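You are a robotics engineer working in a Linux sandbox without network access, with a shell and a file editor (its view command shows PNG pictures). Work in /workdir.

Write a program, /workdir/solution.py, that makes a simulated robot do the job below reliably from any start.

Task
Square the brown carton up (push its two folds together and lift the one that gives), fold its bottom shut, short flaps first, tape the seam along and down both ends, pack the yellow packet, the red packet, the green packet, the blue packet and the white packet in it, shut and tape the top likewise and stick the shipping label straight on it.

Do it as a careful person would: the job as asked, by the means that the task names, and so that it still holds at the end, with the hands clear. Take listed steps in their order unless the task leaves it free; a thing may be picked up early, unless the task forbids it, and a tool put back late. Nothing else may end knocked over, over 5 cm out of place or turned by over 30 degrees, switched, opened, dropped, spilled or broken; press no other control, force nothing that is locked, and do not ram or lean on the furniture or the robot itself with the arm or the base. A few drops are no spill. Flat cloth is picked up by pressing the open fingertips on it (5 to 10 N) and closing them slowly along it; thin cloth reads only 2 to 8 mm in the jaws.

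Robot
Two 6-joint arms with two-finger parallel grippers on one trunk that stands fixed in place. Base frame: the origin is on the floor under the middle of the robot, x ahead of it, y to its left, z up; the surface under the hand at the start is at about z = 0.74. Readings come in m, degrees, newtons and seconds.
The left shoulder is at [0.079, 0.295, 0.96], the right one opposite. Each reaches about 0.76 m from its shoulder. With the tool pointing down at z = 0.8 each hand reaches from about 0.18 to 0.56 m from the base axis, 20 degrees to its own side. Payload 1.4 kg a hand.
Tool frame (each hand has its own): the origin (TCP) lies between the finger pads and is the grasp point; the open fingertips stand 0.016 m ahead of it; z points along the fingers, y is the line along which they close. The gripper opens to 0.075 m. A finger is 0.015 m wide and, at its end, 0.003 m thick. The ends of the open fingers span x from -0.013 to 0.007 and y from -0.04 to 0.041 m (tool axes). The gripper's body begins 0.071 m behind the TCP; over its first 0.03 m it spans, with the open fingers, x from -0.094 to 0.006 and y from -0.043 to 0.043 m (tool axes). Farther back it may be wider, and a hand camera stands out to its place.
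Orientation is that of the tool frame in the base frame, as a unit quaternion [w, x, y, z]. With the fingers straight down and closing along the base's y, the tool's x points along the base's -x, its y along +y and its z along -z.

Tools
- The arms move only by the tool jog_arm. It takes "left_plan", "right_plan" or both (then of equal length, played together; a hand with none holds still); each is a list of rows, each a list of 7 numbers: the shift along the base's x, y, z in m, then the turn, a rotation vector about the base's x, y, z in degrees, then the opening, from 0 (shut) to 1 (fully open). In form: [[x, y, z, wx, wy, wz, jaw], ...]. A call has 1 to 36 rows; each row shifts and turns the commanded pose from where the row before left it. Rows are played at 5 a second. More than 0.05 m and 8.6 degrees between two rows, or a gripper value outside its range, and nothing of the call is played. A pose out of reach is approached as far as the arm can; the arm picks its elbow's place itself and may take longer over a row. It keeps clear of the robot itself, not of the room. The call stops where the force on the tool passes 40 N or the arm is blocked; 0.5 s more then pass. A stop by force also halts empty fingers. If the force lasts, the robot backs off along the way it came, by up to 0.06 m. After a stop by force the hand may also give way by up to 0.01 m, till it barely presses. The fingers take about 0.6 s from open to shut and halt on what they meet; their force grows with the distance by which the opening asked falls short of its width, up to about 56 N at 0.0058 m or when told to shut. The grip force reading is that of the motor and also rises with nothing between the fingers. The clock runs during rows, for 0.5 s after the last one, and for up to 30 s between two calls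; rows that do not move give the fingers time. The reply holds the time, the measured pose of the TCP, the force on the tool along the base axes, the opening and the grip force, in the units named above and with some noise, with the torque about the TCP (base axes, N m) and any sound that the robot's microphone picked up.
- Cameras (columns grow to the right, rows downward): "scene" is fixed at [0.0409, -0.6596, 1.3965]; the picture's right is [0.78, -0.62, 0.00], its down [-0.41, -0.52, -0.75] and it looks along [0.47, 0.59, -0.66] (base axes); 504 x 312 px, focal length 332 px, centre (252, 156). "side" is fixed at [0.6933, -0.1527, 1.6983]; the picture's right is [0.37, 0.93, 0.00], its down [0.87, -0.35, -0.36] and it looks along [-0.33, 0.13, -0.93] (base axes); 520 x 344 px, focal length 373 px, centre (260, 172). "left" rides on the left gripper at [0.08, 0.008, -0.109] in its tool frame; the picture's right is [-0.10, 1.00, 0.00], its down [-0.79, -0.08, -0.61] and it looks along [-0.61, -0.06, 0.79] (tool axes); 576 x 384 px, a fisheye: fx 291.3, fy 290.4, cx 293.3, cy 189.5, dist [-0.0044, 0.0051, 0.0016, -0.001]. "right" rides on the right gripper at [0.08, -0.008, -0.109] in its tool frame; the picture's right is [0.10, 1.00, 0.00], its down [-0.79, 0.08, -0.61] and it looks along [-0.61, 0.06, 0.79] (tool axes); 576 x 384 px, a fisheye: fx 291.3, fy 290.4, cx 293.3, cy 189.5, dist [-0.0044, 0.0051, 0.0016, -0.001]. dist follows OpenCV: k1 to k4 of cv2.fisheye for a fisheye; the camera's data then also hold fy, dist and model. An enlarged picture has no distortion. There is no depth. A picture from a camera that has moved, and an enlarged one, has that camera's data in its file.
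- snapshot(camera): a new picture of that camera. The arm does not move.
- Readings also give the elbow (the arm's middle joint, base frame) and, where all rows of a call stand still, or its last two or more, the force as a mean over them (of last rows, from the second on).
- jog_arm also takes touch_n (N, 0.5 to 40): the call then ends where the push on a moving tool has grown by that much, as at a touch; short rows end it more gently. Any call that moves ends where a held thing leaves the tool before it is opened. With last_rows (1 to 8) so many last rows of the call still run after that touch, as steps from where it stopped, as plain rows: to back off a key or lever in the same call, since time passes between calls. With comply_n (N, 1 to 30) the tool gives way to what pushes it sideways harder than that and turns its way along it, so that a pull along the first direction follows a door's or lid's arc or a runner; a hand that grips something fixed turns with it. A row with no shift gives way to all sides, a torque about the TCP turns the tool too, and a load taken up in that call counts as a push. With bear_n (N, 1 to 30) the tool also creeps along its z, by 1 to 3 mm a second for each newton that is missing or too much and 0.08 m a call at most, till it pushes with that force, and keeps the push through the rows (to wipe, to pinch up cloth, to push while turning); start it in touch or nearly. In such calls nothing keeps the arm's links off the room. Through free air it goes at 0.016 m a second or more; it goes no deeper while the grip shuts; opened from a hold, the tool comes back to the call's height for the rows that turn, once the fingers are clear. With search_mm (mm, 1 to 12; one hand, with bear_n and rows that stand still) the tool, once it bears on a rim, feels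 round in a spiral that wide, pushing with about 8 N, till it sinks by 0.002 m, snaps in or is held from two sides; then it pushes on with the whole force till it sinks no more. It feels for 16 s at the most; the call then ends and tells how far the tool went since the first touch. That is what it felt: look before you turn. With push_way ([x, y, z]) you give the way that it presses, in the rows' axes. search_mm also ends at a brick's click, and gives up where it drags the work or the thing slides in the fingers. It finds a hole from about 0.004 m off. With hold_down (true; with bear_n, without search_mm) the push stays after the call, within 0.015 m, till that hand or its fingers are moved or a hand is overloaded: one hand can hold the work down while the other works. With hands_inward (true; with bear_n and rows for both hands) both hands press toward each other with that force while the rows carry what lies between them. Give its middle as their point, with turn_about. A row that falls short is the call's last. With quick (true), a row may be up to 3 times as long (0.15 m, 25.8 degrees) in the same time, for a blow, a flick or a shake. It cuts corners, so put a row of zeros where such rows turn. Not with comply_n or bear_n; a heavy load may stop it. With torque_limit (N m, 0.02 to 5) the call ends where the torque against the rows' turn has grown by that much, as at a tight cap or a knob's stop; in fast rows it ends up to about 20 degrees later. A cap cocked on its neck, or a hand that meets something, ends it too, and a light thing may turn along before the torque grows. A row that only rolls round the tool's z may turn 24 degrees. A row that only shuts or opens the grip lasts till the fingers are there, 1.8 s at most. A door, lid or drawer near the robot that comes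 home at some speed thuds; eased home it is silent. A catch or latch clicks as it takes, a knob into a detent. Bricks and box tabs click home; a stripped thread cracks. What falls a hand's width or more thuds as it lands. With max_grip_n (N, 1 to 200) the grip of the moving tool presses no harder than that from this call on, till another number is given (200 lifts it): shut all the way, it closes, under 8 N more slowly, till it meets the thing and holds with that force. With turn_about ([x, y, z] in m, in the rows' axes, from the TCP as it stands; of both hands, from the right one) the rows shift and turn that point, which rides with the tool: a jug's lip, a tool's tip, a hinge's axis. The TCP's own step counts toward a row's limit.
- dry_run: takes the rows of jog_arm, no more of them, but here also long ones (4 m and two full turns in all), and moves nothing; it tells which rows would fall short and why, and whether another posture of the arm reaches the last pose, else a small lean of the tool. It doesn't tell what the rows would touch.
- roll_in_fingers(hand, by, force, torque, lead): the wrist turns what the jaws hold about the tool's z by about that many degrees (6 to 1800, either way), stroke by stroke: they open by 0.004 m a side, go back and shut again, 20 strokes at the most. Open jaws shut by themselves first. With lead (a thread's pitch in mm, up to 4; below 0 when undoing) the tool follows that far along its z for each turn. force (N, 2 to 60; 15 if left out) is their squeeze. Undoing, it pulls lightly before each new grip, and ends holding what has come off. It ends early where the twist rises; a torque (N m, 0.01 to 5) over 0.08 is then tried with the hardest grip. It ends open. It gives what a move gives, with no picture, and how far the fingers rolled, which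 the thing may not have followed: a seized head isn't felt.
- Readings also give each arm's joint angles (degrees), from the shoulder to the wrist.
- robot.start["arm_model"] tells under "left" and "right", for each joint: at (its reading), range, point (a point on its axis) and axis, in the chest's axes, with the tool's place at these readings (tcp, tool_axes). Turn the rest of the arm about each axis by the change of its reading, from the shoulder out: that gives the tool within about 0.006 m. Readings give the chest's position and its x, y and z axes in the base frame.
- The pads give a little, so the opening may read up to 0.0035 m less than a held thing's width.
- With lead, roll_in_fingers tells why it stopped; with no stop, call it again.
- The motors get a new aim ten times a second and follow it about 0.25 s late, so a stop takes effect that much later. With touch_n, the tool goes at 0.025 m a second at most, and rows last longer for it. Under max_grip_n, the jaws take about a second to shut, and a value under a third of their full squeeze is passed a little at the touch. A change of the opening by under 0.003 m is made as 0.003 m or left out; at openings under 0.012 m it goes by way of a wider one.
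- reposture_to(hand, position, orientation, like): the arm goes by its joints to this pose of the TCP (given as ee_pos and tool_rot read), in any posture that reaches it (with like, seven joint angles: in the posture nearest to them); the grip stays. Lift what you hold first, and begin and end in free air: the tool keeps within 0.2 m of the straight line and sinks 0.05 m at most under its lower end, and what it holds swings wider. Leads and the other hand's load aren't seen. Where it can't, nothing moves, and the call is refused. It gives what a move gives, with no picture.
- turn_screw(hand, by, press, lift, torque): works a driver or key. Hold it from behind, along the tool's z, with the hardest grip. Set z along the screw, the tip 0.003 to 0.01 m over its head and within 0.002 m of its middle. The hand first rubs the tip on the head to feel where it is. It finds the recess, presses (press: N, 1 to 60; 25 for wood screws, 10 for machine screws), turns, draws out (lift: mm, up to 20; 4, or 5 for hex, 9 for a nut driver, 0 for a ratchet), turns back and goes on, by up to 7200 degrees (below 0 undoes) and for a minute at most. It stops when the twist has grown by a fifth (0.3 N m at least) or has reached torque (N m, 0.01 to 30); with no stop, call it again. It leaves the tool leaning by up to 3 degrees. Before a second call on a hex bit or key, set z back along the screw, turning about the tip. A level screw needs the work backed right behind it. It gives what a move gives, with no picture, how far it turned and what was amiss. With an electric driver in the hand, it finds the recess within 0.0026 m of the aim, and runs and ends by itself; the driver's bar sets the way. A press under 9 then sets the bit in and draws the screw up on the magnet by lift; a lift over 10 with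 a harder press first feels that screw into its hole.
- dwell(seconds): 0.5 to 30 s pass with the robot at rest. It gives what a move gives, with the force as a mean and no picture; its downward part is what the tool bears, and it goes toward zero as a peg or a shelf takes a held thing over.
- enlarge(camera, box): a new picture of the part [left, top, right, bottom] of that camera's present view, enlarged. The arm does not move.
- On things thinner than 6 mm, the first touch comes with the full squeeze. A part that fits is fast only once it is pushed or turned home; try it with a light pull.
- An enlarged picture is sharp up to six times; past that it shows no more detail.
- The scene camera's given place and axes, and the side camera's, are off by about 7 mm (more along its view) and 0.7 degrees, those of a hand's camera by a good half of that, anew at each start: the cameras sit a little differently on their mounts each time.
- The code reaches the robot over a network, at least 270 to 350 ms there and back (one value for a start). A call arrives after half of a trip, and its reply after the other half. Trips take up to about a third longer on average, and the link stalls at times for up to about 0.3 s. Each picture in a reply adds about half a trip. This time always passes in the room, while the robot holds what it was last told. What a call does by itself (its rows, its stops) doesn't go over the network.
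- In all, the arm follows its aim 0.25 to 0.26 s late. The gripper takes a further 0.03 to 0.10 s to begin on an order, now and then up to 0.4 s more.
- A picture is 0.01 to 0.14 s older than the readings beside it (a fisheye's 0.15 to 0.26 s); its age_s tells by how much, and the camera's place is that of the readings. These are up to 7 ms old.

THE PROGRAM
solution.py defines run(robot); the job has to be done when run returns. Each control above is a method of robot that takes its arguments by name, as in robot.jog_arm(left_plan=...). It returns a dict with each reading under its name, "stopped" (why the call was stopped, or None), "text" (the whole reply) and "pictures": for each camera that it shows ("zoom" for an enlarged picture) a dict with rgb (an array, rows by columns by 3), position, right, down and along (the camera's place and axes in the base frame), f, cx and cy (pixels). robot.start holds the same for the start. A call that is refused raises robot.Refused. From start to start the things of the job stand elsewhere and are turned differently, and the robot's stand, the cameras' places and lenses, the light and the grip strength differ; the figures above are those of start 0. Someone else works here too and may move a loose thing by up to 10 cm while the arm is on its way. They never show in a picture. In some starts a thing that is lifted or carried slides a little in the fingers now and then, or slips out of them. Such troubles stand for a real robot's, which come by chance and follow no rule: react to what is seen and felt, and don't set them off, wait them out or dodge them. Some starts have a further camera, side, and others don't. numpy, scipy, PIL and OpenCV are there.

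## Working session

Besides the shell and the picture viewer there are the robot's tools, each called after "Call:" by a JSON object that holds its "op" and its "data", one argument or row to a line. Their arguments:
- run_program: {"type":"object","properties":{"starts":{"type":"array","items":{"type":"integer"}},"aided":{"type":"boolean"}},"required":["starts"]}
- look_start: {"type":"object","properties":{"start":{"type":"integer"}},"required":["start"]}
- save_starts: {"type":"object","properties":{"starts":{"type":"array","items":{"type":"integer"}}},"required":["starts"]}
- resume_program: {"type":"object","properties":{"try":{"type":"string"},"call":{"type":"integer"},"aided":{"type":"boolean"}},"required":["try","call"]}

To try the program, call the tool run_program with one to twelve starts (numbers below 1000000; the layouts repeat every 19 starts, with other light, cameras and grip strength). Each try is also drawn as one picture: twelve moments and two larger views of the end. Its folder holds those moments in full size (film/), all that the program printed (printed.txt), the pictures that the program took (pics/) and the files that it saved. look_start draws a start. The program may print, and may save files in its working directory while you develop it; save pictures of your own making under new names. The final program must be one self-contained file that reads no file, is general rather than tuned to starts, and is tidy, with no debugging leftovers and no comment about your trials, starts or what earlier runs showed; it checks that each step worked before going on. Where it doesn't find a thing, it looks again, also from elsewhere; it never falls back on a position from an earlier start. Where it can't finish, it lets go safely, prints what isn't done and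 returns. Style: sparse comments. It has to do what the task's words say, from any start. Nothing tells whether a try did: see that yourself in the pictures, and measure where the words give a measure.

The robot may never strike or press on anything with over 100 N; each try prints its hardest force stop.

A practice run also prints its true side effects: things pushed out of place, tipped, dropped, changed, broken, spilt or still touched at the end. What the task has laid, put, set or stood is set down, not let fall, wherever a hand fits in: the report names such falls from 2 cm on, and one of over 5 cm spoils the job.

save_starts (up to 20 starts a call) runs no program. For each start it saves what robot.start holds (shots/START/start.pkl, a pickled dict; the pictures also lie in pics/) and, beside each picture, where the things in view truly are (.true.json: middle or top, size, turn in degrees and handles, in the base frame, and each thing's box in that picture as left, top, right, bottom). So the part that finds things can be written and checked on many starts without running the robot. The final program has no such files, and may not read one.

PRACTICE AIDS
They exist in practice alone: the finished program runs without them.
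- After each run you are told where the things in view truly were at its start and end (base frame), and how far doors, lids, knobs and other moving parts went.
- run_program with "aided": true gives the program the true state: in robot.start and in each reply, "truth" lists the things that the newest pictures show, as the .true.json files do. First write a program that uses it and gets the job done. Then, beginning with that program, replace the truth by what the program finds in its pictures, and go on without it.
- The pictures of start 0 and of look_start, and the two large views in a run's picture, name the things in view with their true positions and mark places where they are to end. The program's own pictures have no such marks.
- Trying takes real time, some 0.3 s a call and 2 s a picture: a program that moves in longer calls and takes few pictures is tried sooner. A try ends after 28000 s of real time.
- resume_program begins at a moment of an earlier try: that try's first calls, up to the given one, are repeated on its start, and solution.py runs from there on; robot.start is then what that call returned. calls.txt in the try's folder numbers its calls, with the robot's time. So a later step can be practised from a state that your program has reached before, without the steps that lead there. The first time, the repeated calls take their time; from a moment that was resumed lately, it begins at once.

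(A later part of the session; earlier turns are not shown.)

```bash
cd /workdir; cat src/job.py src/things.py
```

```text
from things import *

# ---------------------------------------------------------------- the job


class Job:
    def __init__(self, robot):
        self.rig = Rig(robot)
        self.room = Room(self.rig)
        self.carton, self.packets, self.tape, self.label = (
            work(self.rig, self.room) for work in (CartonWork, PacketWork, TapeWork, LabelWork))
        self.spot = None

    def steps(self):
        packing = [(f'packing the {colour} packet', self.pack, colour) for colour in COLOURS]
        return [('looking round', self.look_round), ('laying the tape gun ready', self.ready_gun), ('making room', self.make_room),
                ('squaring the carton', self.carton.square), ('standing it up', self.stand_up),
                ('folding the bottom', self.fold), ('taping the bottom', self.seal),
                ('turning it over', self.flip), ('standing it on its bottom', self.stand_up), *packing,
                ('folding the top', self.fold), ('taping the top', self.seal),
                ('sticking the label on', self.stick_label), ('putting the tape gun back', self.tape.turn_back)]

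    def look_round(self):
        room = self.room
        pictures = room.tour()
        room.eyes.calibrate(pictures)
        room.survey(pictures)

    def hand_sweep(self, h):
        """The spheres that this hand will pass through in squaring the carton."""
        work, flat, loose = self.carton, self.room.carton, ('gun', *COLOURS)
        place = work.best_place(lambda c: work.squaring_ease(c, loose), flat, (flat.yaw, -80, -90), 'square the carton', loose)
        path = np.array(work.squaring(h, place, loose)[1].path())
        return self.rig.arm[h].balls(self.rig.arm[h].ik(path)[0], hand_balls(0)).reshape(-1, 4)

    def ready_gun(self):
        self.rig.park('left')
        self.tape.turn_ready(self.hand_sweep('right'))

    def make_room(self):
        room = self.room
        y = np.clip(apply(room.where['gun'], ROLL)[1] + 0.25, -0.175, -0.15)
        self.spot = Carton(np.interp(room.edge, (0.15, 0.31), (0.39, 0.42)), y, -41, standing=True)
        sweep = self.hand_sweep('left')
        sweep = sweep[sweep[:, 2] - sweep[:, 3] < TABLE + 0.06]

        def in_the_way(places, size):
            rim = apply(places, traced(rectangle(-0.5, 0.5, -0.5, 0.5, 0.5), 4) * size)
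            under_hand = gap(np.concatenate([rim, 0 * rim[..., :1]], -1), sweep) < 0.012
            return under_hand | ((rim[..., 1] < y + 0.175) & (rim[..., 0] < self.spot.x + 0.23)).any(-1)

        self.packets.clear_away(in_the_way)

    def stand_up(self):
        self.carton.stand_up(self.spot)

    def flip(self):
        self.spot = replace(self.spot, x=0.435)
        self.carton.flip(replace(self.spot, x=0.42, yaw=-75))

    def fold(self):
        room, tape = self.room, self.tape

        def ease(carton):
            return min(tape.ease(carton), self.carton.ease(carton)) if apart(carton, self.spot) < 0.06 else -1

        if room.carton.floored:
            room.see_carton()
        self.carton.place_for(ease, self.spot, (-35, -40, -45), 'tape it')
        gun = room.where['gun']
        if tape.reach(gun, TAPING) < 3 or box_gap(carried(gun, GUN_BALLS), room.carton.boxes()) < 0.03:
            tape.bring(tape.rest)
        self.carton.fold_flaps()

    def seal(self):
        if min(self.room.carton.near, self.room.carton.far) < 80 or 'left' in self.rig.idle:
            self.fold()
        self.tape.tape()

    def pack(self, colour):
        self.packets.pack(colour)

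    def stick_label(self):
        label = self.label
        place = label.on_carton()
        if place is None:
            label.find()
            self.carton.place_for(lambda carton: label.best_way(carton)[0], self.room.carton, (-40, -55, -70, -85), 'take the label')
            label.lay()
            place = label.on_carton()
        require(place is not None, 'the label is not on the carton')
        label.press_on(place)

    def let_go(self):
        """Draws the hands back from what they touch and sets down what they carry."""
        rig, room = self.rig, self.room
        if room.carton and room.carton.standing and room.carton.near > 80:
            room.guesses = [replace(room.carton, near=51, far=51), room.carton]
            rig.things['carton'] = room.carton.boxes() + room.guesses[0].boxes()
        for h in HANDS:
            if not rig.load[h].weight:
                if rig.jaw[h] == 0 and rig.opening(h) > 0.0012:
                    rig.grip(h, min(rig.opening(h) + 0.03, STROKE))
                rig.load[h] = Load()
                rig.move(h, rig.arm[h].nearest(shifted(backed(rig.tool(h), 0.035), Z * 0.05)), step=0.015)
        if self.packets.held:
            self.packets.free_hand()
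        if self.tape.grasp is not None:
            self.tape.free_hand()

    def recover(self):
        room = self.room
        self.let_go()
        if room.carton and self.spot:
            guess = (room.guesses or [room.carton])[0]
            room.see_carton(HANDS, ['shear'] * (not guess.floored and guess.ends < 30) + ['near', 'far'] * (guess.ends > 30))
        for name in sorted(room.missing):
            room.hunt(name)

    def attempt(self, what, step, *args):
        for _ in range(6):
            try:
                step(*args)
                return True
            except Trouble as trouble:
                print(f'{what}: {trouble}')
            try:
                self.recover()
            except Trouble as trouble:
                print(f'after {what}: {trouble}')
        return False


def run(robot):
    job = Job(robot)
    steps = job.steps()
    for k, step in enumerate(steps):
        if not job.attempt(*step):
            print('Not done:', ', '.join(what for what, *_ in steps[k:]))
            break
    for h in HANDS:
        job.attempt('clearing the hands', job.rig.park, h)
from carton import *

# ---------------------------------------------------------------- packets

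SLOTS = {  # along and across the carton, roll; the pitch of the tool and where it holds the packet
    'yellow': (0.06, 0.031, 12, 20, 0.024), 'red': (0.06, -0.031, -7, 20, 0.024),
    'green': (-0.042, 0.031, 12, -3, -0.024), 'blue': (-0.042, -0.031, -5, -3, -0.024), 'white': (0.005, 0, 0, 2, 0)}
FLOOR = TABLE + 0.007


def hover(T, d=0.08):
    return shifted(T, d * unit(Z - T[..., :3, 2]))


def approach(T):
    return np.stack([T, hover(T, 0.03)], -3)


def packet_grasp(size, flip=0, pitch=0, along=0.0, deep=0.009, side=0, twist=0):
    return placed(0, 0, 0, flip + twist) @ pose((along, 0, size[2] / 2 - deep), tool(-Z - X * tan(pitch) - Y * tan(side), X))


def packet_load(size, grasp):
    radius = size.min() / 2
    middles = grid(*[np.linspace(radius - s / 2, s / 2 - radius, math.ceil(s / radius) - 1) for s in size])
    return Load(np.pad(apply(inv(grasp), middles), ((0, 0), (0, 1)), constant_values=radius), 0.8, inv(grasp)[:3, 3])


class PacketWork:
    def __init__(self, rig, room):
        self.rig, self.room = rig, room
        self.held = None

    def grasps(self, h, colour, awkward=True):
        """Ways in which this hand can take the packet, the best first: (as it is approached, as it is then held)."""
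        size, slants = self.room.size[colour], (0, 12, -12, 21, -21)[:5 if awkward else 3]
        ways = grid((0, 180), (0, 15, -15, 30, -30, 42, 54)[:7 if awkward else 6], (0, size[0] / 4), (0.009, 0.003), slants, slants)
        G = np.array([packet_grasp(size, *way) for way in ways])
        ease = self.rig.ease(h, approach(self.room.where[colour] @ G), floor=TABLE)
        cost = np.abs(ways) @ (0, 0.08, 100, -700, 0.4, 0.4) - np.minimum(ease, 10)
        return [(G[k], packet_grasp(size, *ways[k, :4])) for k in np.argsort(cost) if ease[k] > (1.5 if awkward else 4)]

    def gripped(self, h, colour):
        return -0.007 < self.rig.opening(h) - self.room.size[colour][1] < 0.018

    def free_places(self, colour, region, z=TABLE):
        """Poses on the table at which the packet keeps clear of everything."""
        room, size = self.room, self.room.size[colour]
        x, y, yaw = grid(np.arange(room.edge + 0.04, 0.62, 0.025), np.arange(-0.3, room.wood + 0.06, 0.025), range(0, 360, 20)).T
        places = placed(x, y, z + size[2] / 2, yaw)[region(x, y)]
        rim = apply(places, traced(rectangle(-0.5, 0.5, -0.5, 0.5, 0), 3) * size)
        boxes = self.rig.boxes([colour] + ['carton'] * (z > TABLE))
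        clear = np.min([box.distance(rim).min(-1) for box in boxes], 0)
        return places[(clear > 0.022) & (rim[..., 0].min(-1) > room.edge + 0.005)]

    def pick(self, h, colour, grasp, held):
        rig, room = self.rig, self.room
        before = room.where[colour]
        rig.park(OTHER[h])
        rig.travel(h, hover(before @ grasp), STROKE, hold=1)
        if not room.check(h, colour):
            require(shift_between(before, room.where[colour]) < 0.02, f'the {colour} packet has moved')
            rig.travel(h, hover(before @ grasp))
        now = room.where[colour]
        G = now @ placed(0, 0, 0, 180 * (now[:3, 0] @ before[:3, 0] < 0)) @ grasp
        rig.move(h, [hover(G, 0.035), G], step=0.015, hold=1)
        rig.grip(h, 0, 13, hold=6)
        if not self.gripped(h, colour):
            room.missing.add(colour)
            raise Trouble(f'the {colour} packet is not in the fingers')
        self.held, rig.load[h] = (h, colour, held), packet_load(room.size[colour], held)
        del rig.things[colour]
        rig.move(h, rig.arm[h].nearest(hover(G, 0.05), keep=2), step=0.02)

    def set_down(self, place):
        rig, (h, colour, held) = self.rig, self.held
        D = shifted(place @ held, Z * 0.001)
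        rig.travel(h, hover(D, 0.05))
        rig.move(h, [hover(D, 0.025), D], step=0.012, hold=1)
        rig.grip(h, 0.072)
        self.held, rig.load[h] = None, Load()
        self.room.put(colour, place)
        rig.move(h, rig.arm[h].nearest(hover(D, 0.06), keep=2))

    def free_hand(self):
        """Sets down the packet that is held, or notes that it has been lost."""
        rig, (h, colour, held) = self.rig, self.held
        place = rig.tool(h) @ inv(held)
        if self.gripped(h, colour):
            places = self.free_places(colour, lambda x, y: y > -0.1)
            free = self.best_place(h, colour, held, places, norm(places[:, :2, 3] - place[:2, 3]))
            if free is not None:
                self.set_down(free)
        else:
            self.held, rig.load[h] = None, Load()
            self.room.lose(colour, place[:3, 3])

    def best_place(self, h, colour, held, places, cost):
        ease = self.rig.ease(h, approach(places @ held), 0.072, [colour], floor=TABLE) if len(places) else np.zeros(0)
        return places[np.argmin(np.where(ease > 5, cost - 0.003 * np.minimum(ease, 15), 9))] if (ease > 5).any() else None

    def move(self, h, colour, places, cost, awkward=True):
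        """Takes the packet to the cheapest of these places; False if this hand can't."""
        for grasp, held in self.grasps(h, colour, awkward)[:12]:
            place = self.best_place(h, colour, held, places, cost)
            if place is not None:
                self.pick(h, colour, grasp, held)
                self.set_down(place)
                return True
        return False

    def fetch(self, colour):
        """The right hand lays a packet from beyond the flat carton on it, for the left."""
        room, flat = self.room, self.room.carton.at(TABLE)
        if room.carton.shear < 80 or room.where[colour][0, 3] < room.carton.x + 0.1:
            return False
        places = self.free_places(colour, lambda x, y: (np.abs(apply(inv(flat), np.c_[x, y, 0 * x])[:, :2]) < (0.15, 0.08)).all(1), TABLE + 0.012)
        return self.move('right', colour, places, norm(places[:, :2, 3] - (0.3, 0.1)))

    def clear_away(self, in_the_way):
        """Moves packets to the left, out of the way and into the left hand's reach."""
        room = self.room
        for _ in range(12):
            stray = [c for c in COLOURS if in_the_way(room.where[c], room.size[c]) or not self.grasps('left', c, False)]
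            if not stray:
                return
            for colour in stray:
                places = self.free_places(colour, lambda x, y: y > -0.05)
                places = places[~in_the_way(places, room.size[colour] + 0.02)]
                cost = norm(places[:, :2, 3] - room.where[colour][:2, 3]) - 0.5 * places[:, 1, 3] + np.maximum(places[:, 0, 3] - 0.5, 0)
                if self.move('left', colour, places, cost, False) or self.fetch(colour) or self.move('left', colour, places, cost):
                    break
            else:
                raise Trouble(f'the {stray[0]} packet cannot be moved')

    def slot(self, colour):
        """Where the packet goes in the carton, and how the right hand has to hold it for that."""
        (a, w, roll, pitch, along), size = SLOTS[colour], self.room.size[colour]
        below = max(self.room.size[c][2] for c in COLOURS[:4]) if colour == 'white' else 0
        z = FLOOR + below + (size[2] + size[1] * abs(sin(roll))) / 2
        return self.room.carton.at(z) @ pose((a, w, 0), rot(X, roll) @ rot(Z, 180)), (pitch, along * size[0] / PACKET[0], 0.008)

    def pack(self, colour):
        rig, room = self.rig, self.room
        style = self.slot(colour)[1]
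        if room.carton.covers(room.where[colour][:3, 3]):
            del rig.things[colour]
            return

        def handy(places):
            G = np.array([packet_grasp(room.size[colour], flip, *style) for flip in (0, 180)])
            return G, rig.ease('right', approach(places[..., None, :, :] @ G), 0.07, [colour], floor=TABLE)

        if handy(room.where[colour])[1].max() < 2.5:
            places = self.free_places(colour, lambda x, y: y < 0.2)
            ease = handy(places)[1].max(-1)
            places, ease = places[ease > 7], ease[ease > 7]
            if not self.move('left', colour, places, 0.3 * norm(places[:, :2, 3] - room.where[colour][:2, 3]) - 0.005 * np.minimum(ease, 20)):
                self.make_room(colour)
        G, ease = handy(room.where[colour])
        self.pick('right', colour, G[ease.argmax()], G[ease.argmax()])
        place = self.slot(colour)[0]
        D = place @ packet_grasp(room.size[colour], 0, *style)
        entry = shifted(D, -room.carton.at(0)[:3, 1] * SLOTS[colour][1] / 2)
        way = [rig.arm['right'].nearest(shifted(entry, Z * (z - entry[2, 3])), 0 * Z, 6) for z in (0.975, 0.91, max(0.85, D[2, 3] + 0.05))]
        way += [shifted(D, Z * 0.035)]
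        rig.travel('right', way[0])
        rig.move('right', way[1:], step=0.02)
        rig.move('right', shifted(D, Z * 0.002), step=0.01, hold=1)
        require(self.gripped('right', colour), f'the {colour} packet has slipped')
        rig.grip('right', room.size[colour][1] + 0.008)
        self.held, rig.load['right'] = None, Load()
        room.lose(colour, place[:3, 3])
        rig.move('right', way[::-1], step=0.025, hold=1)
        shape = packet_shape(colour, room.size[colour])[:1]
        quality = fit([room.eyes.take('right')], lambda v: moved(shape, place @ placed(v[0], v[1], 0, v[2])), (0, 0, 0), (0.008, 0.008, 4))[1]
        require(quality > 0.3, f'the {colour} packet is not seen in the carton')
        room.missing.discard(colour)
        del rig.things[colour]

    def make_room(self, colour):
        """Moves the packet that lies nearest to where the hands meet to the far left."""
        room = self.room
        others = sorted((c for c in COLOURS if c != colour and c in self.rig.things), key=lambda c: norm(room.where[c][:2, 3] - (0.33, 0.03)))
        for other in others:
            places = self.free_places(other, lambda x, y: (y > 0.18) | (x > 0.5))
            if self.move('left', other, places, norm(places[:, :2, 3] - room.where[other][:2, 3])):
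                break
        raise Trouble(f'there was no place to hand the {colour} packet over')


# ---------------------------------------------------------------- tape

def gun_grasp(tilt, along, height, camera):
    return pose((along, -0.017, height), tool(vec(sin(tilt), 0, -cos(tilt)), camera))


TURNING, TAPING = gun_grasp(30, -0.052, -0.004, -X), gun_grasp(10, -0.042, -0.007, X)
GUN_GRASPS = (TURNING, TAPING, gun_grasp(45, -0.052, -0.004, -X), gun_grasp(30, -0.045, -0.005, X))
STROKES = {  # the roller along the seam and above the rim, the gun's lean, the forces on the end wall and on the top
    'ready': [(0.18, 0.03, -3)],
    'right end': [(0.165, -0.052, -3), (0.14, -0.052, -3), *[(0.136, z, -3, 6.5) for z in (-0.052, -0.052, -0.01, -0.01)],
                  (0.137, -0.01, -3), (0.139, 0.016, -3)],
    'right half': [(0.118, 0.018, -2), (0.116, 0.013, 0, 0, 7), (0.116, 0.013, 0, 0, 7), (-0.01, 0.013, 0, 1, 7)],
    'left half': [*[(-0.01 - 0.1 * s, 0.013, 48 * s, 1, 7) for s in np.linspace(0, 1, 13)], (-0.125, 0.012, 48, 1, 3), (-0.142, 0.008, 48)],
    'left end': [(-0.146, -0.008, 48), (-0.146, -0.008, 48), *[(-0.136, z, 48, -5.5) for z in (-0.01, -0.01, -0.052, -0.052)]],
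    'cut': [(-0.136, -0.052, lean, -5) for lean in (42, 36, 30, 24, 24)] + [(-0.15, -0.05, 30), (-0.17, -0.04, 30)],
    'away': [(-0.17, 0.04, 30), (-0.05, 0.06, 15), (0.1, 0.06, 0)]}
GUN_BALLS = np.array([(*p, 0.03) for p in [*circle(ROLL, 0.028, 6), (0.115, -0.03, 0), (0.128, -0.04, 0), (-0.085, -0.017, 0), (-0.13, -0.017, 0)]])


def gun_load(grasp):
    return Load(carried(inv(grasp), GUN_BALLS), 4.7, apply(inv(grasp), 0.02 * X))


class TapeWork:
    def __init__(self, rig, room):
        self.rig, self.room = rig, room
        self.home = self.rest = self.grasp = None

    def take(self, grasp):
        rig, room = self.rig, self.room
        before = room.where['gun']
        rig.travel('right', shifted(before @ grasp, Z * 0.1), 0.055, hold=1)
        if not room.check('right', 'gun'):
            require(self.reach(room.where['gun'], grasp) > 1, 'the tape gun has moved')
            rig.travel('right', shifted(room.where['gun'] @ grasp, Z * 0.08), 0.055)
        G = room.where['gun'] @ grasp
        rig.move('right', shifted(G, Z * 0.045), 0.055)
        rig.move('right', G, step=0.01, hold=1)
        rig.settle('right', G)
        width = rig.grip('right', 0, 200, hold=4)
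        require(0.015 < width < 0.03, 'the tape gun is not in the fingers')
        self.home = room.where['gun'] if self.home is None else self.home
        self.grasp, rig.load['right'] = grasp, gun_load(grasp)
        del rig.things['gun']
        if grasp is TAPING:
            self.grasp = pose(grasp[:3, 3], rotv(Y * logr((inv(room.where['gun']) @ rig.tool('right') @ inv(grasp))[:3, :3])) @ grasp[:3, :3])
            self.sight(lambda v: pose(Z * v / 1000))
        rig.move('right', shifted(G, Z * 0.025), step=0.01)

    def put(self, T):
        rig, G = self.rig, T @ self.grasp
        if norm((G - rig.tool('right'))[:3, 3]) > 0.13:
            rig.travel('right', shifted(G, Z * 0.06))
        rig.move('right', shifted(G, Z * 0.025), step=0.015, turn=5)
        rig.move('right', G, step=0.008, hold=1)
        self.grasp, rig.load['right'] = None, Load()
        rig.move('right', G, hold=1)
        rig.grip('right', 0.055)
        self.room.put('gun', T)
        rig.move('right', rig.arm['right'].nearest(shifted(G, Z * 0.09), keep=2))

    def free_hand(self):
        """Lays the gun down, or notes that it has been lost."""
        rig = self.rig
        if 0.015 < rig.opening('right') < 0.03:
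            self.put(self.rest)
        else:
            self.room.lose('gun', (rig.tool('right') @ inv(self.grasp))[:3, 3])
            self.grasp, rig.load['right'] = None, Load()

    def reach(self, T, grasp):
        return self.rig.ease('right', [shifted(T @ grasp, Z * up) for up in (0, 0.06)], 0.055, ['gun'])

    def bring(self, target):
        """Lays the gun at the target, in several goes if the wrist can't turn so far in one."""
        for _ in range(4):
            gun = self.room.where['gun']
            if norm((gun - target)[:2, 3]) < 0.012 and angle(gun, target) < 6:
                return
            ways = [(grasp, blend(gun, target, s)) for s in (1, 0.7, 0.4) for grasp in GUN_GRASPS]
            grasp, T = first_that_fits(ways, lambda way: min(self.reach(gun, way[0]), self.reach(way[1], way[0])), 4, 'move the tape gun')
            self.take(grasp)
            self.put(T)
        raise Trouble('the tape gun cannot be brought to its place')

    def turn_ready(self, keep_off):
        """Turns the gun on the table so that it can be taken for taping, and clear of these spheres."""
        rig, room, gun = self.rig, self.room, self.room.where['gun']
        steps = grid((0, 0.03, -0.03, 0.06, -0.06, 0.1, -0.1), (0, -0.015, -0.03, -0.045, 0.03, 0.06, -0.09), range(-20, 90, 5))
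        steps = steps[np.argsort(np.abs(steps) @ (600, 1000, 1))]
        places = [shifted(about(apply(gun, ROLL), Z, turn) @ gun, (dx, dy, 0)) for dx, dy, turn in steps]

        def ease(T):
            roll = apply(T, ROLL)
            if roll[1] < room.right_edge + 0.04 or roll[0] < room.edge + 0.08 or self.reach(T, TAPING) < 1:
                return -1
            return min(self.reach(T, TURNING), self.reach(T, TAPING), 1000 * box_gap(keep_off, room.parts('gun', T)) + 2,
                       1000 * box_gap(carried(T, GUN_BALLS), rig.boxes(['gun'])) + 4)

        self.rest = first_that_fits(places, ease, 9, 'lay the tape gun ready')
        self.bring(self.rest)

    def turn_back(self):
        self.bring(self.home)

    def sight(self, motion=None):
        """Allows for where the gun sits in the fingers: along its handle, and drooping or else moved as given."""
        gun, pivot = self.rig.tool('right') @ inv(self.grasp), self.grasp[:3, 3]

        def slid(v):
            return (motion(v[0]) if motion else about(pivot, Y, v[0])) @ pose(X * v[1])

        v, quality = fit([self.room.eyes.take('right', False)], lambda v: moved(HUB_SHAPE, gun @ slid(v)), (0, 0), (3, 0.006))
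        require(quality > GOOD, 'the tape gun is not in the fingers as it should be')
        self.grasp = inv(slid(v)) @ self.grasp
        require(angle(self.grasp, TAPING) < 12, 'the tape gun has slid in the fingers')

    def roller(self, carton, a, z, lean, push=0, press=0, aside=0):
        """The gun with its roller's middle at a, z; push is toward the carton's left end."""
        R, rim = rot(-Y, lean) @ np.column_stack([-Z, X, -Y]), carton.rim()
        G = rim @ pose(vec(a, aside - 0.001 * push, z) - R @ ROLLER, R)
        return Press(G @ (TAPING if self.grasp is None else self.grasp), rim[:3, :3] @ vec(-push, 0, -press), apply(G, ROLLER))

    def steady(self, carton, z=0.0, force=0):
        T = carton.rim() @ tip(vec(-0.036, 0.065, z), tool(-Z + level(-70) * tan(27), level(-70)))
        return Press(T, -Z * force)

    def ease(self, carton):
        path = [self.roller(carton, *row) for row in sum(STROKES.values(), [])[::2]]
        return min(self.rig.ease('right', path, 0.022, ['carton', 'gun', *COLOURS], gun_load(TAPING).balls),
                   self.rig.ease('left', [self.steady(carton)], 0, ['carton']))

    def stroke(self, name, aside=0):
        """Plays a stroke and gives what was heard."""
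        self.rig.heard.clear()
        step = {'right end': 0.005, 'left end': 0.005, 'away': 0.02, 'ready': 0.015}.get(name, 0.008)
        self.rig.move('right', [self.roller(self.room.carton, *row, aside=aside) for row in STROKES[name]], step=step, turn=4)
        return ' '.join(self.rig.heard)

    def tape(self):
        """Up the right end, along the seam and down the left end. The tape is heard to rip off the roll as it is laid."""
        rig, room, carton = self.rig, self.room, self.room.carton
        self.take(TAPING)
        rig.travel('right', self.roller(carton, *STROKES['ready'][0]).T, hold=1)
        for aside in (0, -0.009, 0.009):
            self.sight()
            if self.stroke('right end', aside).count('rip') > 1:
                break
            self.stroke('ready')
        else:
            raise Trouble('the tape does not take on the right end')
        require('rip' in self.stroke('right half', aside), 'the tape does not take on the seam')
        rig.move('left', backed(rig.tool('left'), 0.04))
        rig.travel('left', self.steady(carton, 0.035).T, 0)
        rig.move('left', [self.steady(carton), self.steady(carton, 0, 10)], step=0.012, turn=3)
        self.sight()
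        self.stroke('left half', aside)
        tail, cut = self.stroke('left end', aside), self.stroke('cut', aside)
        self.stroke('away')
        rig.move('left', [self.steady(carton), backed(self.steady(carton).T, 0.05)], step=0.02)
        self.put(self.rest)
        require('rip' in tail and 'snap' in cut, 'the tape does not take on the left end')
        room.see_carton()
        require(room.on_top('tape', carton.rim()[2, 3], 0.004) > 0.9, 'the tape does not cover the seam')


# ---------------------------------------------------------------- label

def label_grasp(y, z, pitch, twist):
    return pose((0, y, z), rot(X, -pitch) @ rot(Z, twist) @ tool(Y, -X))


def label_place(carton, across):
    return carton.rim() @ placed(0, across, 0, -90)


def laying(place, twist):
    return [place @ label_grasp(y, z, 25, twist) for y, z in ((-0.041, 0.09), (-0.044, 0.045), (-0.048, 0.02), (-0.083, 0.024), (-0.13, 0.07))]


def peeling(label, pitch, twist):
    return [label @ label_grasp(y, z, pitch, twist) for y, z in
            ((-0.11, 0.01), (-0.082, 0), (-0.052, 0), (-0.056, 0.015), (-0.06, 0.04), (-0.06, 0.09))]


class LabelWork:
    def __init__(self, rig, room):
        self.rig, self.room = rig, room
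        self.across = None

    def find(self):
        room = self.room
        if not room.again('label', room.look(['left'] * 2, room.parts('label', room.where['label'])[1].corners(), ignore=['label'])):
            room.hunt('label')

    def best_way(self, carton):
        """How easily the label gets on to a carton that stands there, and the way: pitch, twist, side of the seam."""
        rig, arm, ways = self.rig, self.rig.arm['left'], grid((14, 20, 26), (0, 15, -15, 30, -30), (-0.044, 0.044))
        peel = np.array([peeling(self.room.where['label'], pitch, twist) for pitch, twist, _ in ways])
        lay = np.array([laying(label_place(carton, across), twist) for _, twist, across in ways])
        ease = np.min([rig.ease('left', peel, 0.024, ['label', 'carton'], floor=TABLE), rig.ease('left', lay, 0.014, ['carton']),
                       1000 * box_gap(arm.balls(arm.ik(peel)[0], hand_balls(0.024)), carton.boxes()).min(-1)], 0)
        best = np.argmax(np.minimum(ease, 8) - np.abs(ways) @ (0.02, 0.02, 0))
        return ease[best], ways[best]

    def dab(self, place, points):
        rig = self.rig
        for x, y in points:
            T = rig.arm['right'].nearest(tip(apply(place, (x, y, 0)), self.room.carton.rim()[:3, :3] @ leaning(-15)), keep=8)
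            if norm((rig.tool('right') - T)[:3, 3]) > 0.1:
                rig.travel('right', shifted(T, Z * 0.04), 0)
            rig.move('right', [shifted(rig.tool('right'), Z * 0.015), shifted(T, Z * 0.015)], 0, step=0.02)
            rig.move('right', [T, Press(T, -Z * 7)], step=0.008, hold=1)

    def lay(self):
        """The left hand peels the label off and holds it over the carton while the right tacks it down."""
        rig, room = self.rig, self.room
        pitch, twist, self.across = self.best_way(room.carton)[1]
        place = label_place(room.carton, self.across)
        peel, lay = peeling(room.where['label'], pitch, twist), laying(place, twist)
        rig.park('right')
        rig.travel('left', peel[0], 0.026)
        rig.move('left', peel[1:3], step=0.008, hold=1)
        rig.grip('left', 0, 20, hold=6)
        rig.move('left', peel[3:], step=0.008)
        rig.load['left'] = Load(carried(inv(label_grasp(-0.052, 0, 0, twist)),
                                        np.array([(x, y, z, 0.02) for x in (-0.02, 0.02) for y, z in ((0, -0.008), (0.035, -0.022))])))
        rig.travel('left', lay[0])
        rig.load['left'] = Load()
        rig.move('left', lay[1:3], step=0.008, hold=1)
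        self.dab(place, [(0, 0.04), (0, 0)])
        rig.grip('left', 0.014, hold=4)
        rig.move('left', lay[3], step=0.005, hold=1)
        rig.move('left', lay[4], step=0.02)
        rig.move('right', shifted(rig.tool('right'), Z * 0.04))

    def on_carton(self):
        """Where the label lies on the carton, or None."""
        if self.across is None:
            return None
        place = label_place(self.room.see_carton(), self.across)
        v, quality = fit(self.room.views, lambda v: moved(LABEL_SHAPE[:1], place @ placed(v[0], v[1], 0, v[2])), (0, 0, 0), (0.01, 0.01, 5))
        return place @ placed(v[0], v[1], 0, v[2]) if quality > GOOD else None

    def press_on(self, place):
        self.rig.park('left')
        self.dab(place, [(0, -0.04), (0.026, -0.044), (0.026, 0), (0.026, 0.044), (-0.026, 0.044), (-0.026, 0), (-0.026, -0.044)])
        self.rig.move('right', shifted(self.rig.tool('right'), Z * 0.04))
        askew = angle(place, label_place(self.room.carton, 0))
        if askew > 8:
            print(f'The label lies {askew:.0f} degrees askew.')
```

```bash
cd /workdir; cat src/rig.py
```

```text
from arm import *

# ---------------------------------------------------------------- motion

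NO_BALLS = np.zeros((0, 4))
PARK = {h: pose((0.27, -0.47 * SIDE[h], 1.0), DOWN) for h in HANDS}


class Press:
    """A tool pose at which a point (the fingertip if none is given) is to exert a force."""

    def __init__(self, T, force, point=None):
        self.T, self.force = T, force
        self.point = apply(T, FINGERTIP) if point is None else point


class Load:
    """What a hand carries, in its tool frame."""

    def __init__(self, balls=NO_BALLS, weight=0.0, middle=np.zeros(3)):
        self.balls, self.weight, self.middle = balls, weight, middle


class Rig:
    """Both arms. Poses given and returned are true ones; the joints' offsets are allowed for here."""

    def __init__(self, robot):
        self.robot, self.reply = robot, robot.start
        self.arm = {h: Arm(h, self.reply['arm_model'][h], vec(*self.reply['chest position'])) for h in HANDS}
        self.sent = {h: self.read(h) for h in HANDS}
        self.unsure = {h: False for h in HANDS}
        self.jaw = {h: min(self.opening(h), STROKE) for h in HANDS}
        self.load = {h: Load() for h in HANDS}
        self.things, self.heard, self.idle = {}, [], set(HANDS)

    def call(self, name, **args):
        try:
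            reply = getattr(self.robot, name)(**args)
        except self.robot.Refused as refusal:
            raise Trouble(f'{name} was refused: {refusal}') from None
        if 'left_ee_pos' in reply:
            self.reply = reply
        self.heard += re.findall(r'heard: (.*)', reply.get('text') or '')
        return reply

    def read(self, h):
        w, x, y, z = self.reply[h + '_tool_rot']
        return pose(self.reply[h + '_ee_pos'] + self.arm[h].shift, Rotation.from_quat([x, y, z, w]).as_matrix())

    def correct(self, h, offset, shift):
        arm = self.arm[h]
        self.sent[h] = shifted(self.sent[h], shift - arm.shift)
        arm.base, arm.offset, arm.shift = arm.base + shift - arm.shift, offset, shift

    def joints(self, h):
        return self.arm[h].true(self.arm[h].ik(self.read(h))[0])

    def aimed(self, h):
        return self.arm[h].true(self.arm[h].ik(self.sent[h])[0])

    def tool(self, h):
        return self.arm[h].fk(self.joints(h))

    def opening(self, h):
        return self.reply[h + '_opening']

    def force(self, h):
        return vec(*self.reply[h + '_ft_force'])

    def lead(self, h, q):
        arm, load = self.arm[h], self.load[h]
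        return arm.give(q, apply(arm.fk(q), load.middle), Z * load.weight) if load.weight else 0

    def command(self, h, goal):
        arm = self.arm[h]
        T = goal.T if isinstance(goal, Press) else goal
        q, margin = arm.ik(T)
        if margin < 1:
            near = arm.nearest(T, keep=1.5)
            q, margin = arm.ik(near)
            if margin < 0 or angle(T, near) > 20:
                raise Trouble(f'the {h} hand cannot reach {T[:3, 3].round(3)}')
        lead = self.lead(h, q) + (arm.give(q, goal.point, goal.force) if isinstance(goal, Press) else 0)
        return arm.fk(arm.motor(q, lead))

    def play(self, paths, jaw=None, step=0.03, turn=7.0, hold=0, **options):
        """Plays commanded poses, the same number for each hand; True if it ended at a touch."""
        self.jaw.update({h: w for h, w in (jaw or {}).items() if w is not None})
        self.idle -= set(paths)
        track = {h: [self.sent[h]] for h in paths}
        for ends in zip(*paths.values()):
            legs = [(h, track[h][-1], end) for h, end in zip(paths, ends)]
            n = max(max(norm((b - a)[:3, 3]) / step, angle(a, b) / turn, 1) for _, a, b in legs)
            n = math.ceil(n - 1e-6)
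            for h, a, b in legs:
                track[h] += [blend(a, b, (k + 1) / n) for k in range(n)]
        for h in track:
            track[h] += track[h][-1:] * hold
        for first in range(0, len(next(iter(track.values()))) - 1, 36):
            plans = {}
            for h, poses in track.items():
                part = poses[first:first + 37]
                plans[h + '_plan'] = [[*map(float, (b - a)[:3, 3]), *map(float, np.degrees(logr(b[:3, :3] @ a[:3, :3].T))),
                                       float(min(1.0, self.jaw[h] / STROKE))] for a, b in zip(part, part[1:])]
                self.sent[h] = part[-1]
            reply = self.call('jog_arm', **plans, **options)
            short = re.search(r'.*out of reach.*', reply['text'])
            if reply['stopped'] or short:
                for h in track:
                    self.sent[h], self.unsure[h] = self.read(h), True
                if 'touch_n' in options and not short and 'limit' not in reply['stopped']:
                    return True
                raise Trouble(reply['stopped'] or short.group())
        return False

    def move(self, h, goals, jaw=None, **options):
        goals = goals if isinstance(goals, list) else [goals]
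        return self.play({h: [self.command(h, g) for g in goals]}, {h: jaw}, **options)

    def move_both(self, pairs, **options):
        return self.play({h: [self.command(h, pair[k]) for pair in pairs] for k, h in enumerate(HANDS)}, **options)

    def grip(self, h, jaw, force=None, hold=3):
        options = {} if force is None else {'max_grip_n': force}
        self.play({h: [self.sent[h]]}, {h: jaw}, hold=hold, **options)
        return self.opening(h)

    def settle(self, h, T, within=0.002):
        """Takes out what the soft joints trail; for free air."""
        now = self.tool(h)
        if norm((T - now)[:3, 3]) > within:
            self.play({h: [pose(self.sent[h][:3, 3] + 0.8 * (T - now)[:3, 3], self.sent[h][:3, :3])]})

    def boxes(self, ignore=()):
        return [box for name, boxes in self.things.items() if name not in ignore for box in boxes]

    def clearance(self, h, q, jaw=None, ignore=(), other=True, load=None, floor=TABLE):
        """Clearance of the arm at joints q from the table, the things, the trunk and the other arm."""
        arm, load = self.arm[h], self.load[h].balls if load is None else load
        hull = arm.balls(q)
        fine = arm.balls(q, np.vstack([hand_balls(self.jaw[h] if jaw is None else jaw), load]))[..., 4:, :]
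        room = np.minimum(box_gap(fine, self.boxes(ignore)), (fine[..., 2] - fine[..., 3]).min(-1) - floor)
        room = np.minimum(room, trunk_gap(np.concatenate([hull[..., 4:, :], fine[..., 11:, :]], -2)))
        room = np.minimum(room, gap(hull[..., :3, :], hull[..., 15:, :]) - 0.025)
        if other:
            o = OTHER[h]
            theirs = self.arm[o].balls(self.aimed(o), np.vstack([HULL_BALLS, self.load[o].balls]))
            room = np.minimum(room, gap(arm.balls(q, np.vstack([HULL_BALLS, load])), theirs) - 0.02)
        return room

    def ease(self, h, poses, jaw=STROKE, ignore=(), load=NO_BALLS, floor=TABLE - 0.03):
        """The least margin along a path, or along each of several: degrees at the joints, millimetres from things."""
        q, margin = self.arm[h].ik(np.array([g.T if isinstance(g, Press) else g for g in poses]))
        ease = margin.min(-1, keepdims=True)
        within = ease[..., 0] > 0
        room = self.clearance(h, q[within], jaw, ignore, False, load, floor)
        ease[within] = np.minimum(ease[within], 1000 * room.min(-1, keepdims=True))
        return ease[..., 0]

    def route(self, h, a, b, margin, **what):
        """A list of postures from a to b with free straight joint moves between them, or None."""
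        arm, ends = self.arm[h], np.array([a, b])
        at_ends = self.clearance(h, ends, **what)

        def free(p, q):
            path = np.linspace(p, q, int(np.abs(q - p).max() / 2.5) + 2)
            allowed = (at_ends - 0.002 + 0.0006 * np.abs(path[:, None] - ends).max(-1)).min(-1)
            return (self.clearance(h, path, **what) >= np.minimum(allowed, margin)).all()

        if free(a, b):
            return [a, b]
        rng = np.random.default_rng(0)
        away = [arm.nearest(shifted(backed(T, back), Z * up)) for T in arm.fk(ends)
                for back, up in ((0.04, 0), (0.1, 0), (0, 0.04), (0, 0.09), (0, 0.15), (0, 0.22), (0.05, 0.1))]
        away, reach = arm.ik(np.array(away))
        wild = a + rng.uniform(0, 1, (400, 1)) * (b - a) + rng.normal(0, 1, (400, 6)) * (20, 25, 25, 30, 25, 25)
        wild = wild[(arm.margin(wild) > 6) & (wild[:, 2] > 35) & (np.abs(wild[:, 4] - 90) < 70)]
        wild = wild[(np.abs(arm.ik(arm.fk(wild))[0] - wild).max(-1) < 1) & (arm.fk(wild)[:, 2, 2] < 0)]
        nodes = np.vstack([ends, away[reach > 3.5], wild[self.clearance(h, wild, **what) > margin + 0.01][:70]])
        cost = norm((nodes[:, None] - nodes) * (1.5, 1.5, 1, 0.7, 0.7, 0.4)) + 8
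        known = set()
        for _ in range(400):
            before = dijkstra(cost, directed=False, indices=1, return_predecessors=True)[1]
            if before[0] < 0:
                break
            chain = [0]
            while chain[-1] != 1:
                chain.append(before[chain[-1]])
            for i, j in zip(chain, chain[1:]):
                if (i, j) not in known and not free(nodes[i], nodes[j]):
                    cost[i, j] = cost[j, i] = 0
                    break
                known.add((i, j))
            else:
                return list(nodes[chain])
        return None

    def travel(self, h, goal, jaw=None, ignore=(), step=0.045, hold=0):
        """Goes round everything to a pose or a posture."""
        arm = self.arm[h]
        if goal.shape == (4, 4):
            goal, margin = arm.ik(arm.nearest(goal, keep=2))
            if margin < 0:
                raise Trouble(f'the {h} hand cannot get there')
        what = dict(jaw=self.opening(h) if jaw is None else jaw, ignore=ignore)
        o = OTHER[h]
        if o in self.idle and gap(arm.balls(np.linspace(self.joints(h), goal, 8)), self.arm[o].balls(self.aimed(o))).min() < 0.045:
            self.idle.clear()
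            self.park(o)
        for margin in (0.025, 0.01, 0.002):
            route = self.route(h, self.joints(h), goal, margin, **what)
            if route:
                break
        else:
            raise Trouble(f'no free way for the {h} hand')
        poses = [self.sent[h]] * (2 if what['jaw'] < self.opening(h) - 0.01 else 0)
        for p, q in zip(route, route[1:]):
            line = np.linspace(p, q, 60)
            line = arm.fk(arm.motor(line, self.lead(h, line)))
            last = line[0]
            for T, after in zip(line[1:], line[2:]):
                if norm((after - last)[:3, 3]) > step or angle(after, last) > 8:
                    poses.append(T)
                    last = T
            poses.append(line[-1])
        self.play({h: poses}, {h: jaw}, step=0.049, turn=8.5, hold=hold)
        if self.unsure[h]:
            x, y, z, w = map(float, Rotation.from_matrix(self.sent[h][:3, :3]).as_quat())
            self.call('reposture_to', hand=h, position=[*map(float, self.sent[h][:3, 3] - arm.shift)],
                      orientation=[w, x, y, z], like=[*map(float, self.reply[h + '_joint angles'])])
            self.unsure[h] = False

    def travel_both(self, pair, jaws=(None, None), ignore=()):
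        goals, jaws = dict(zip(HANDS, pair)), dict(zip(HANDS, jaws))
        postures = {h: self.arm[h].ik(goals[h])[0] for h in HANDS}
        apart = {h: gap(self.arm[h].balls(postures[h]), self.arm[OTHER[h]].balls(self.aimed(OTHER[h]))) for h in HANDS}
        first = max(HANDS, key=apart.get)
        if apart[first] < 0.04:
            self.park(OTHER[first])
        self.idle.clear()
        for h in (first, OTHER[first]):
            self.travel(h, goals[h], jaws[h], ignore)

    def park(self, h, jaw=None):
        if norm((self.tool(h) - PARK[h])[:3, 3]) > 0.03:
            self.travel(h, PARK[h], jaw)
```

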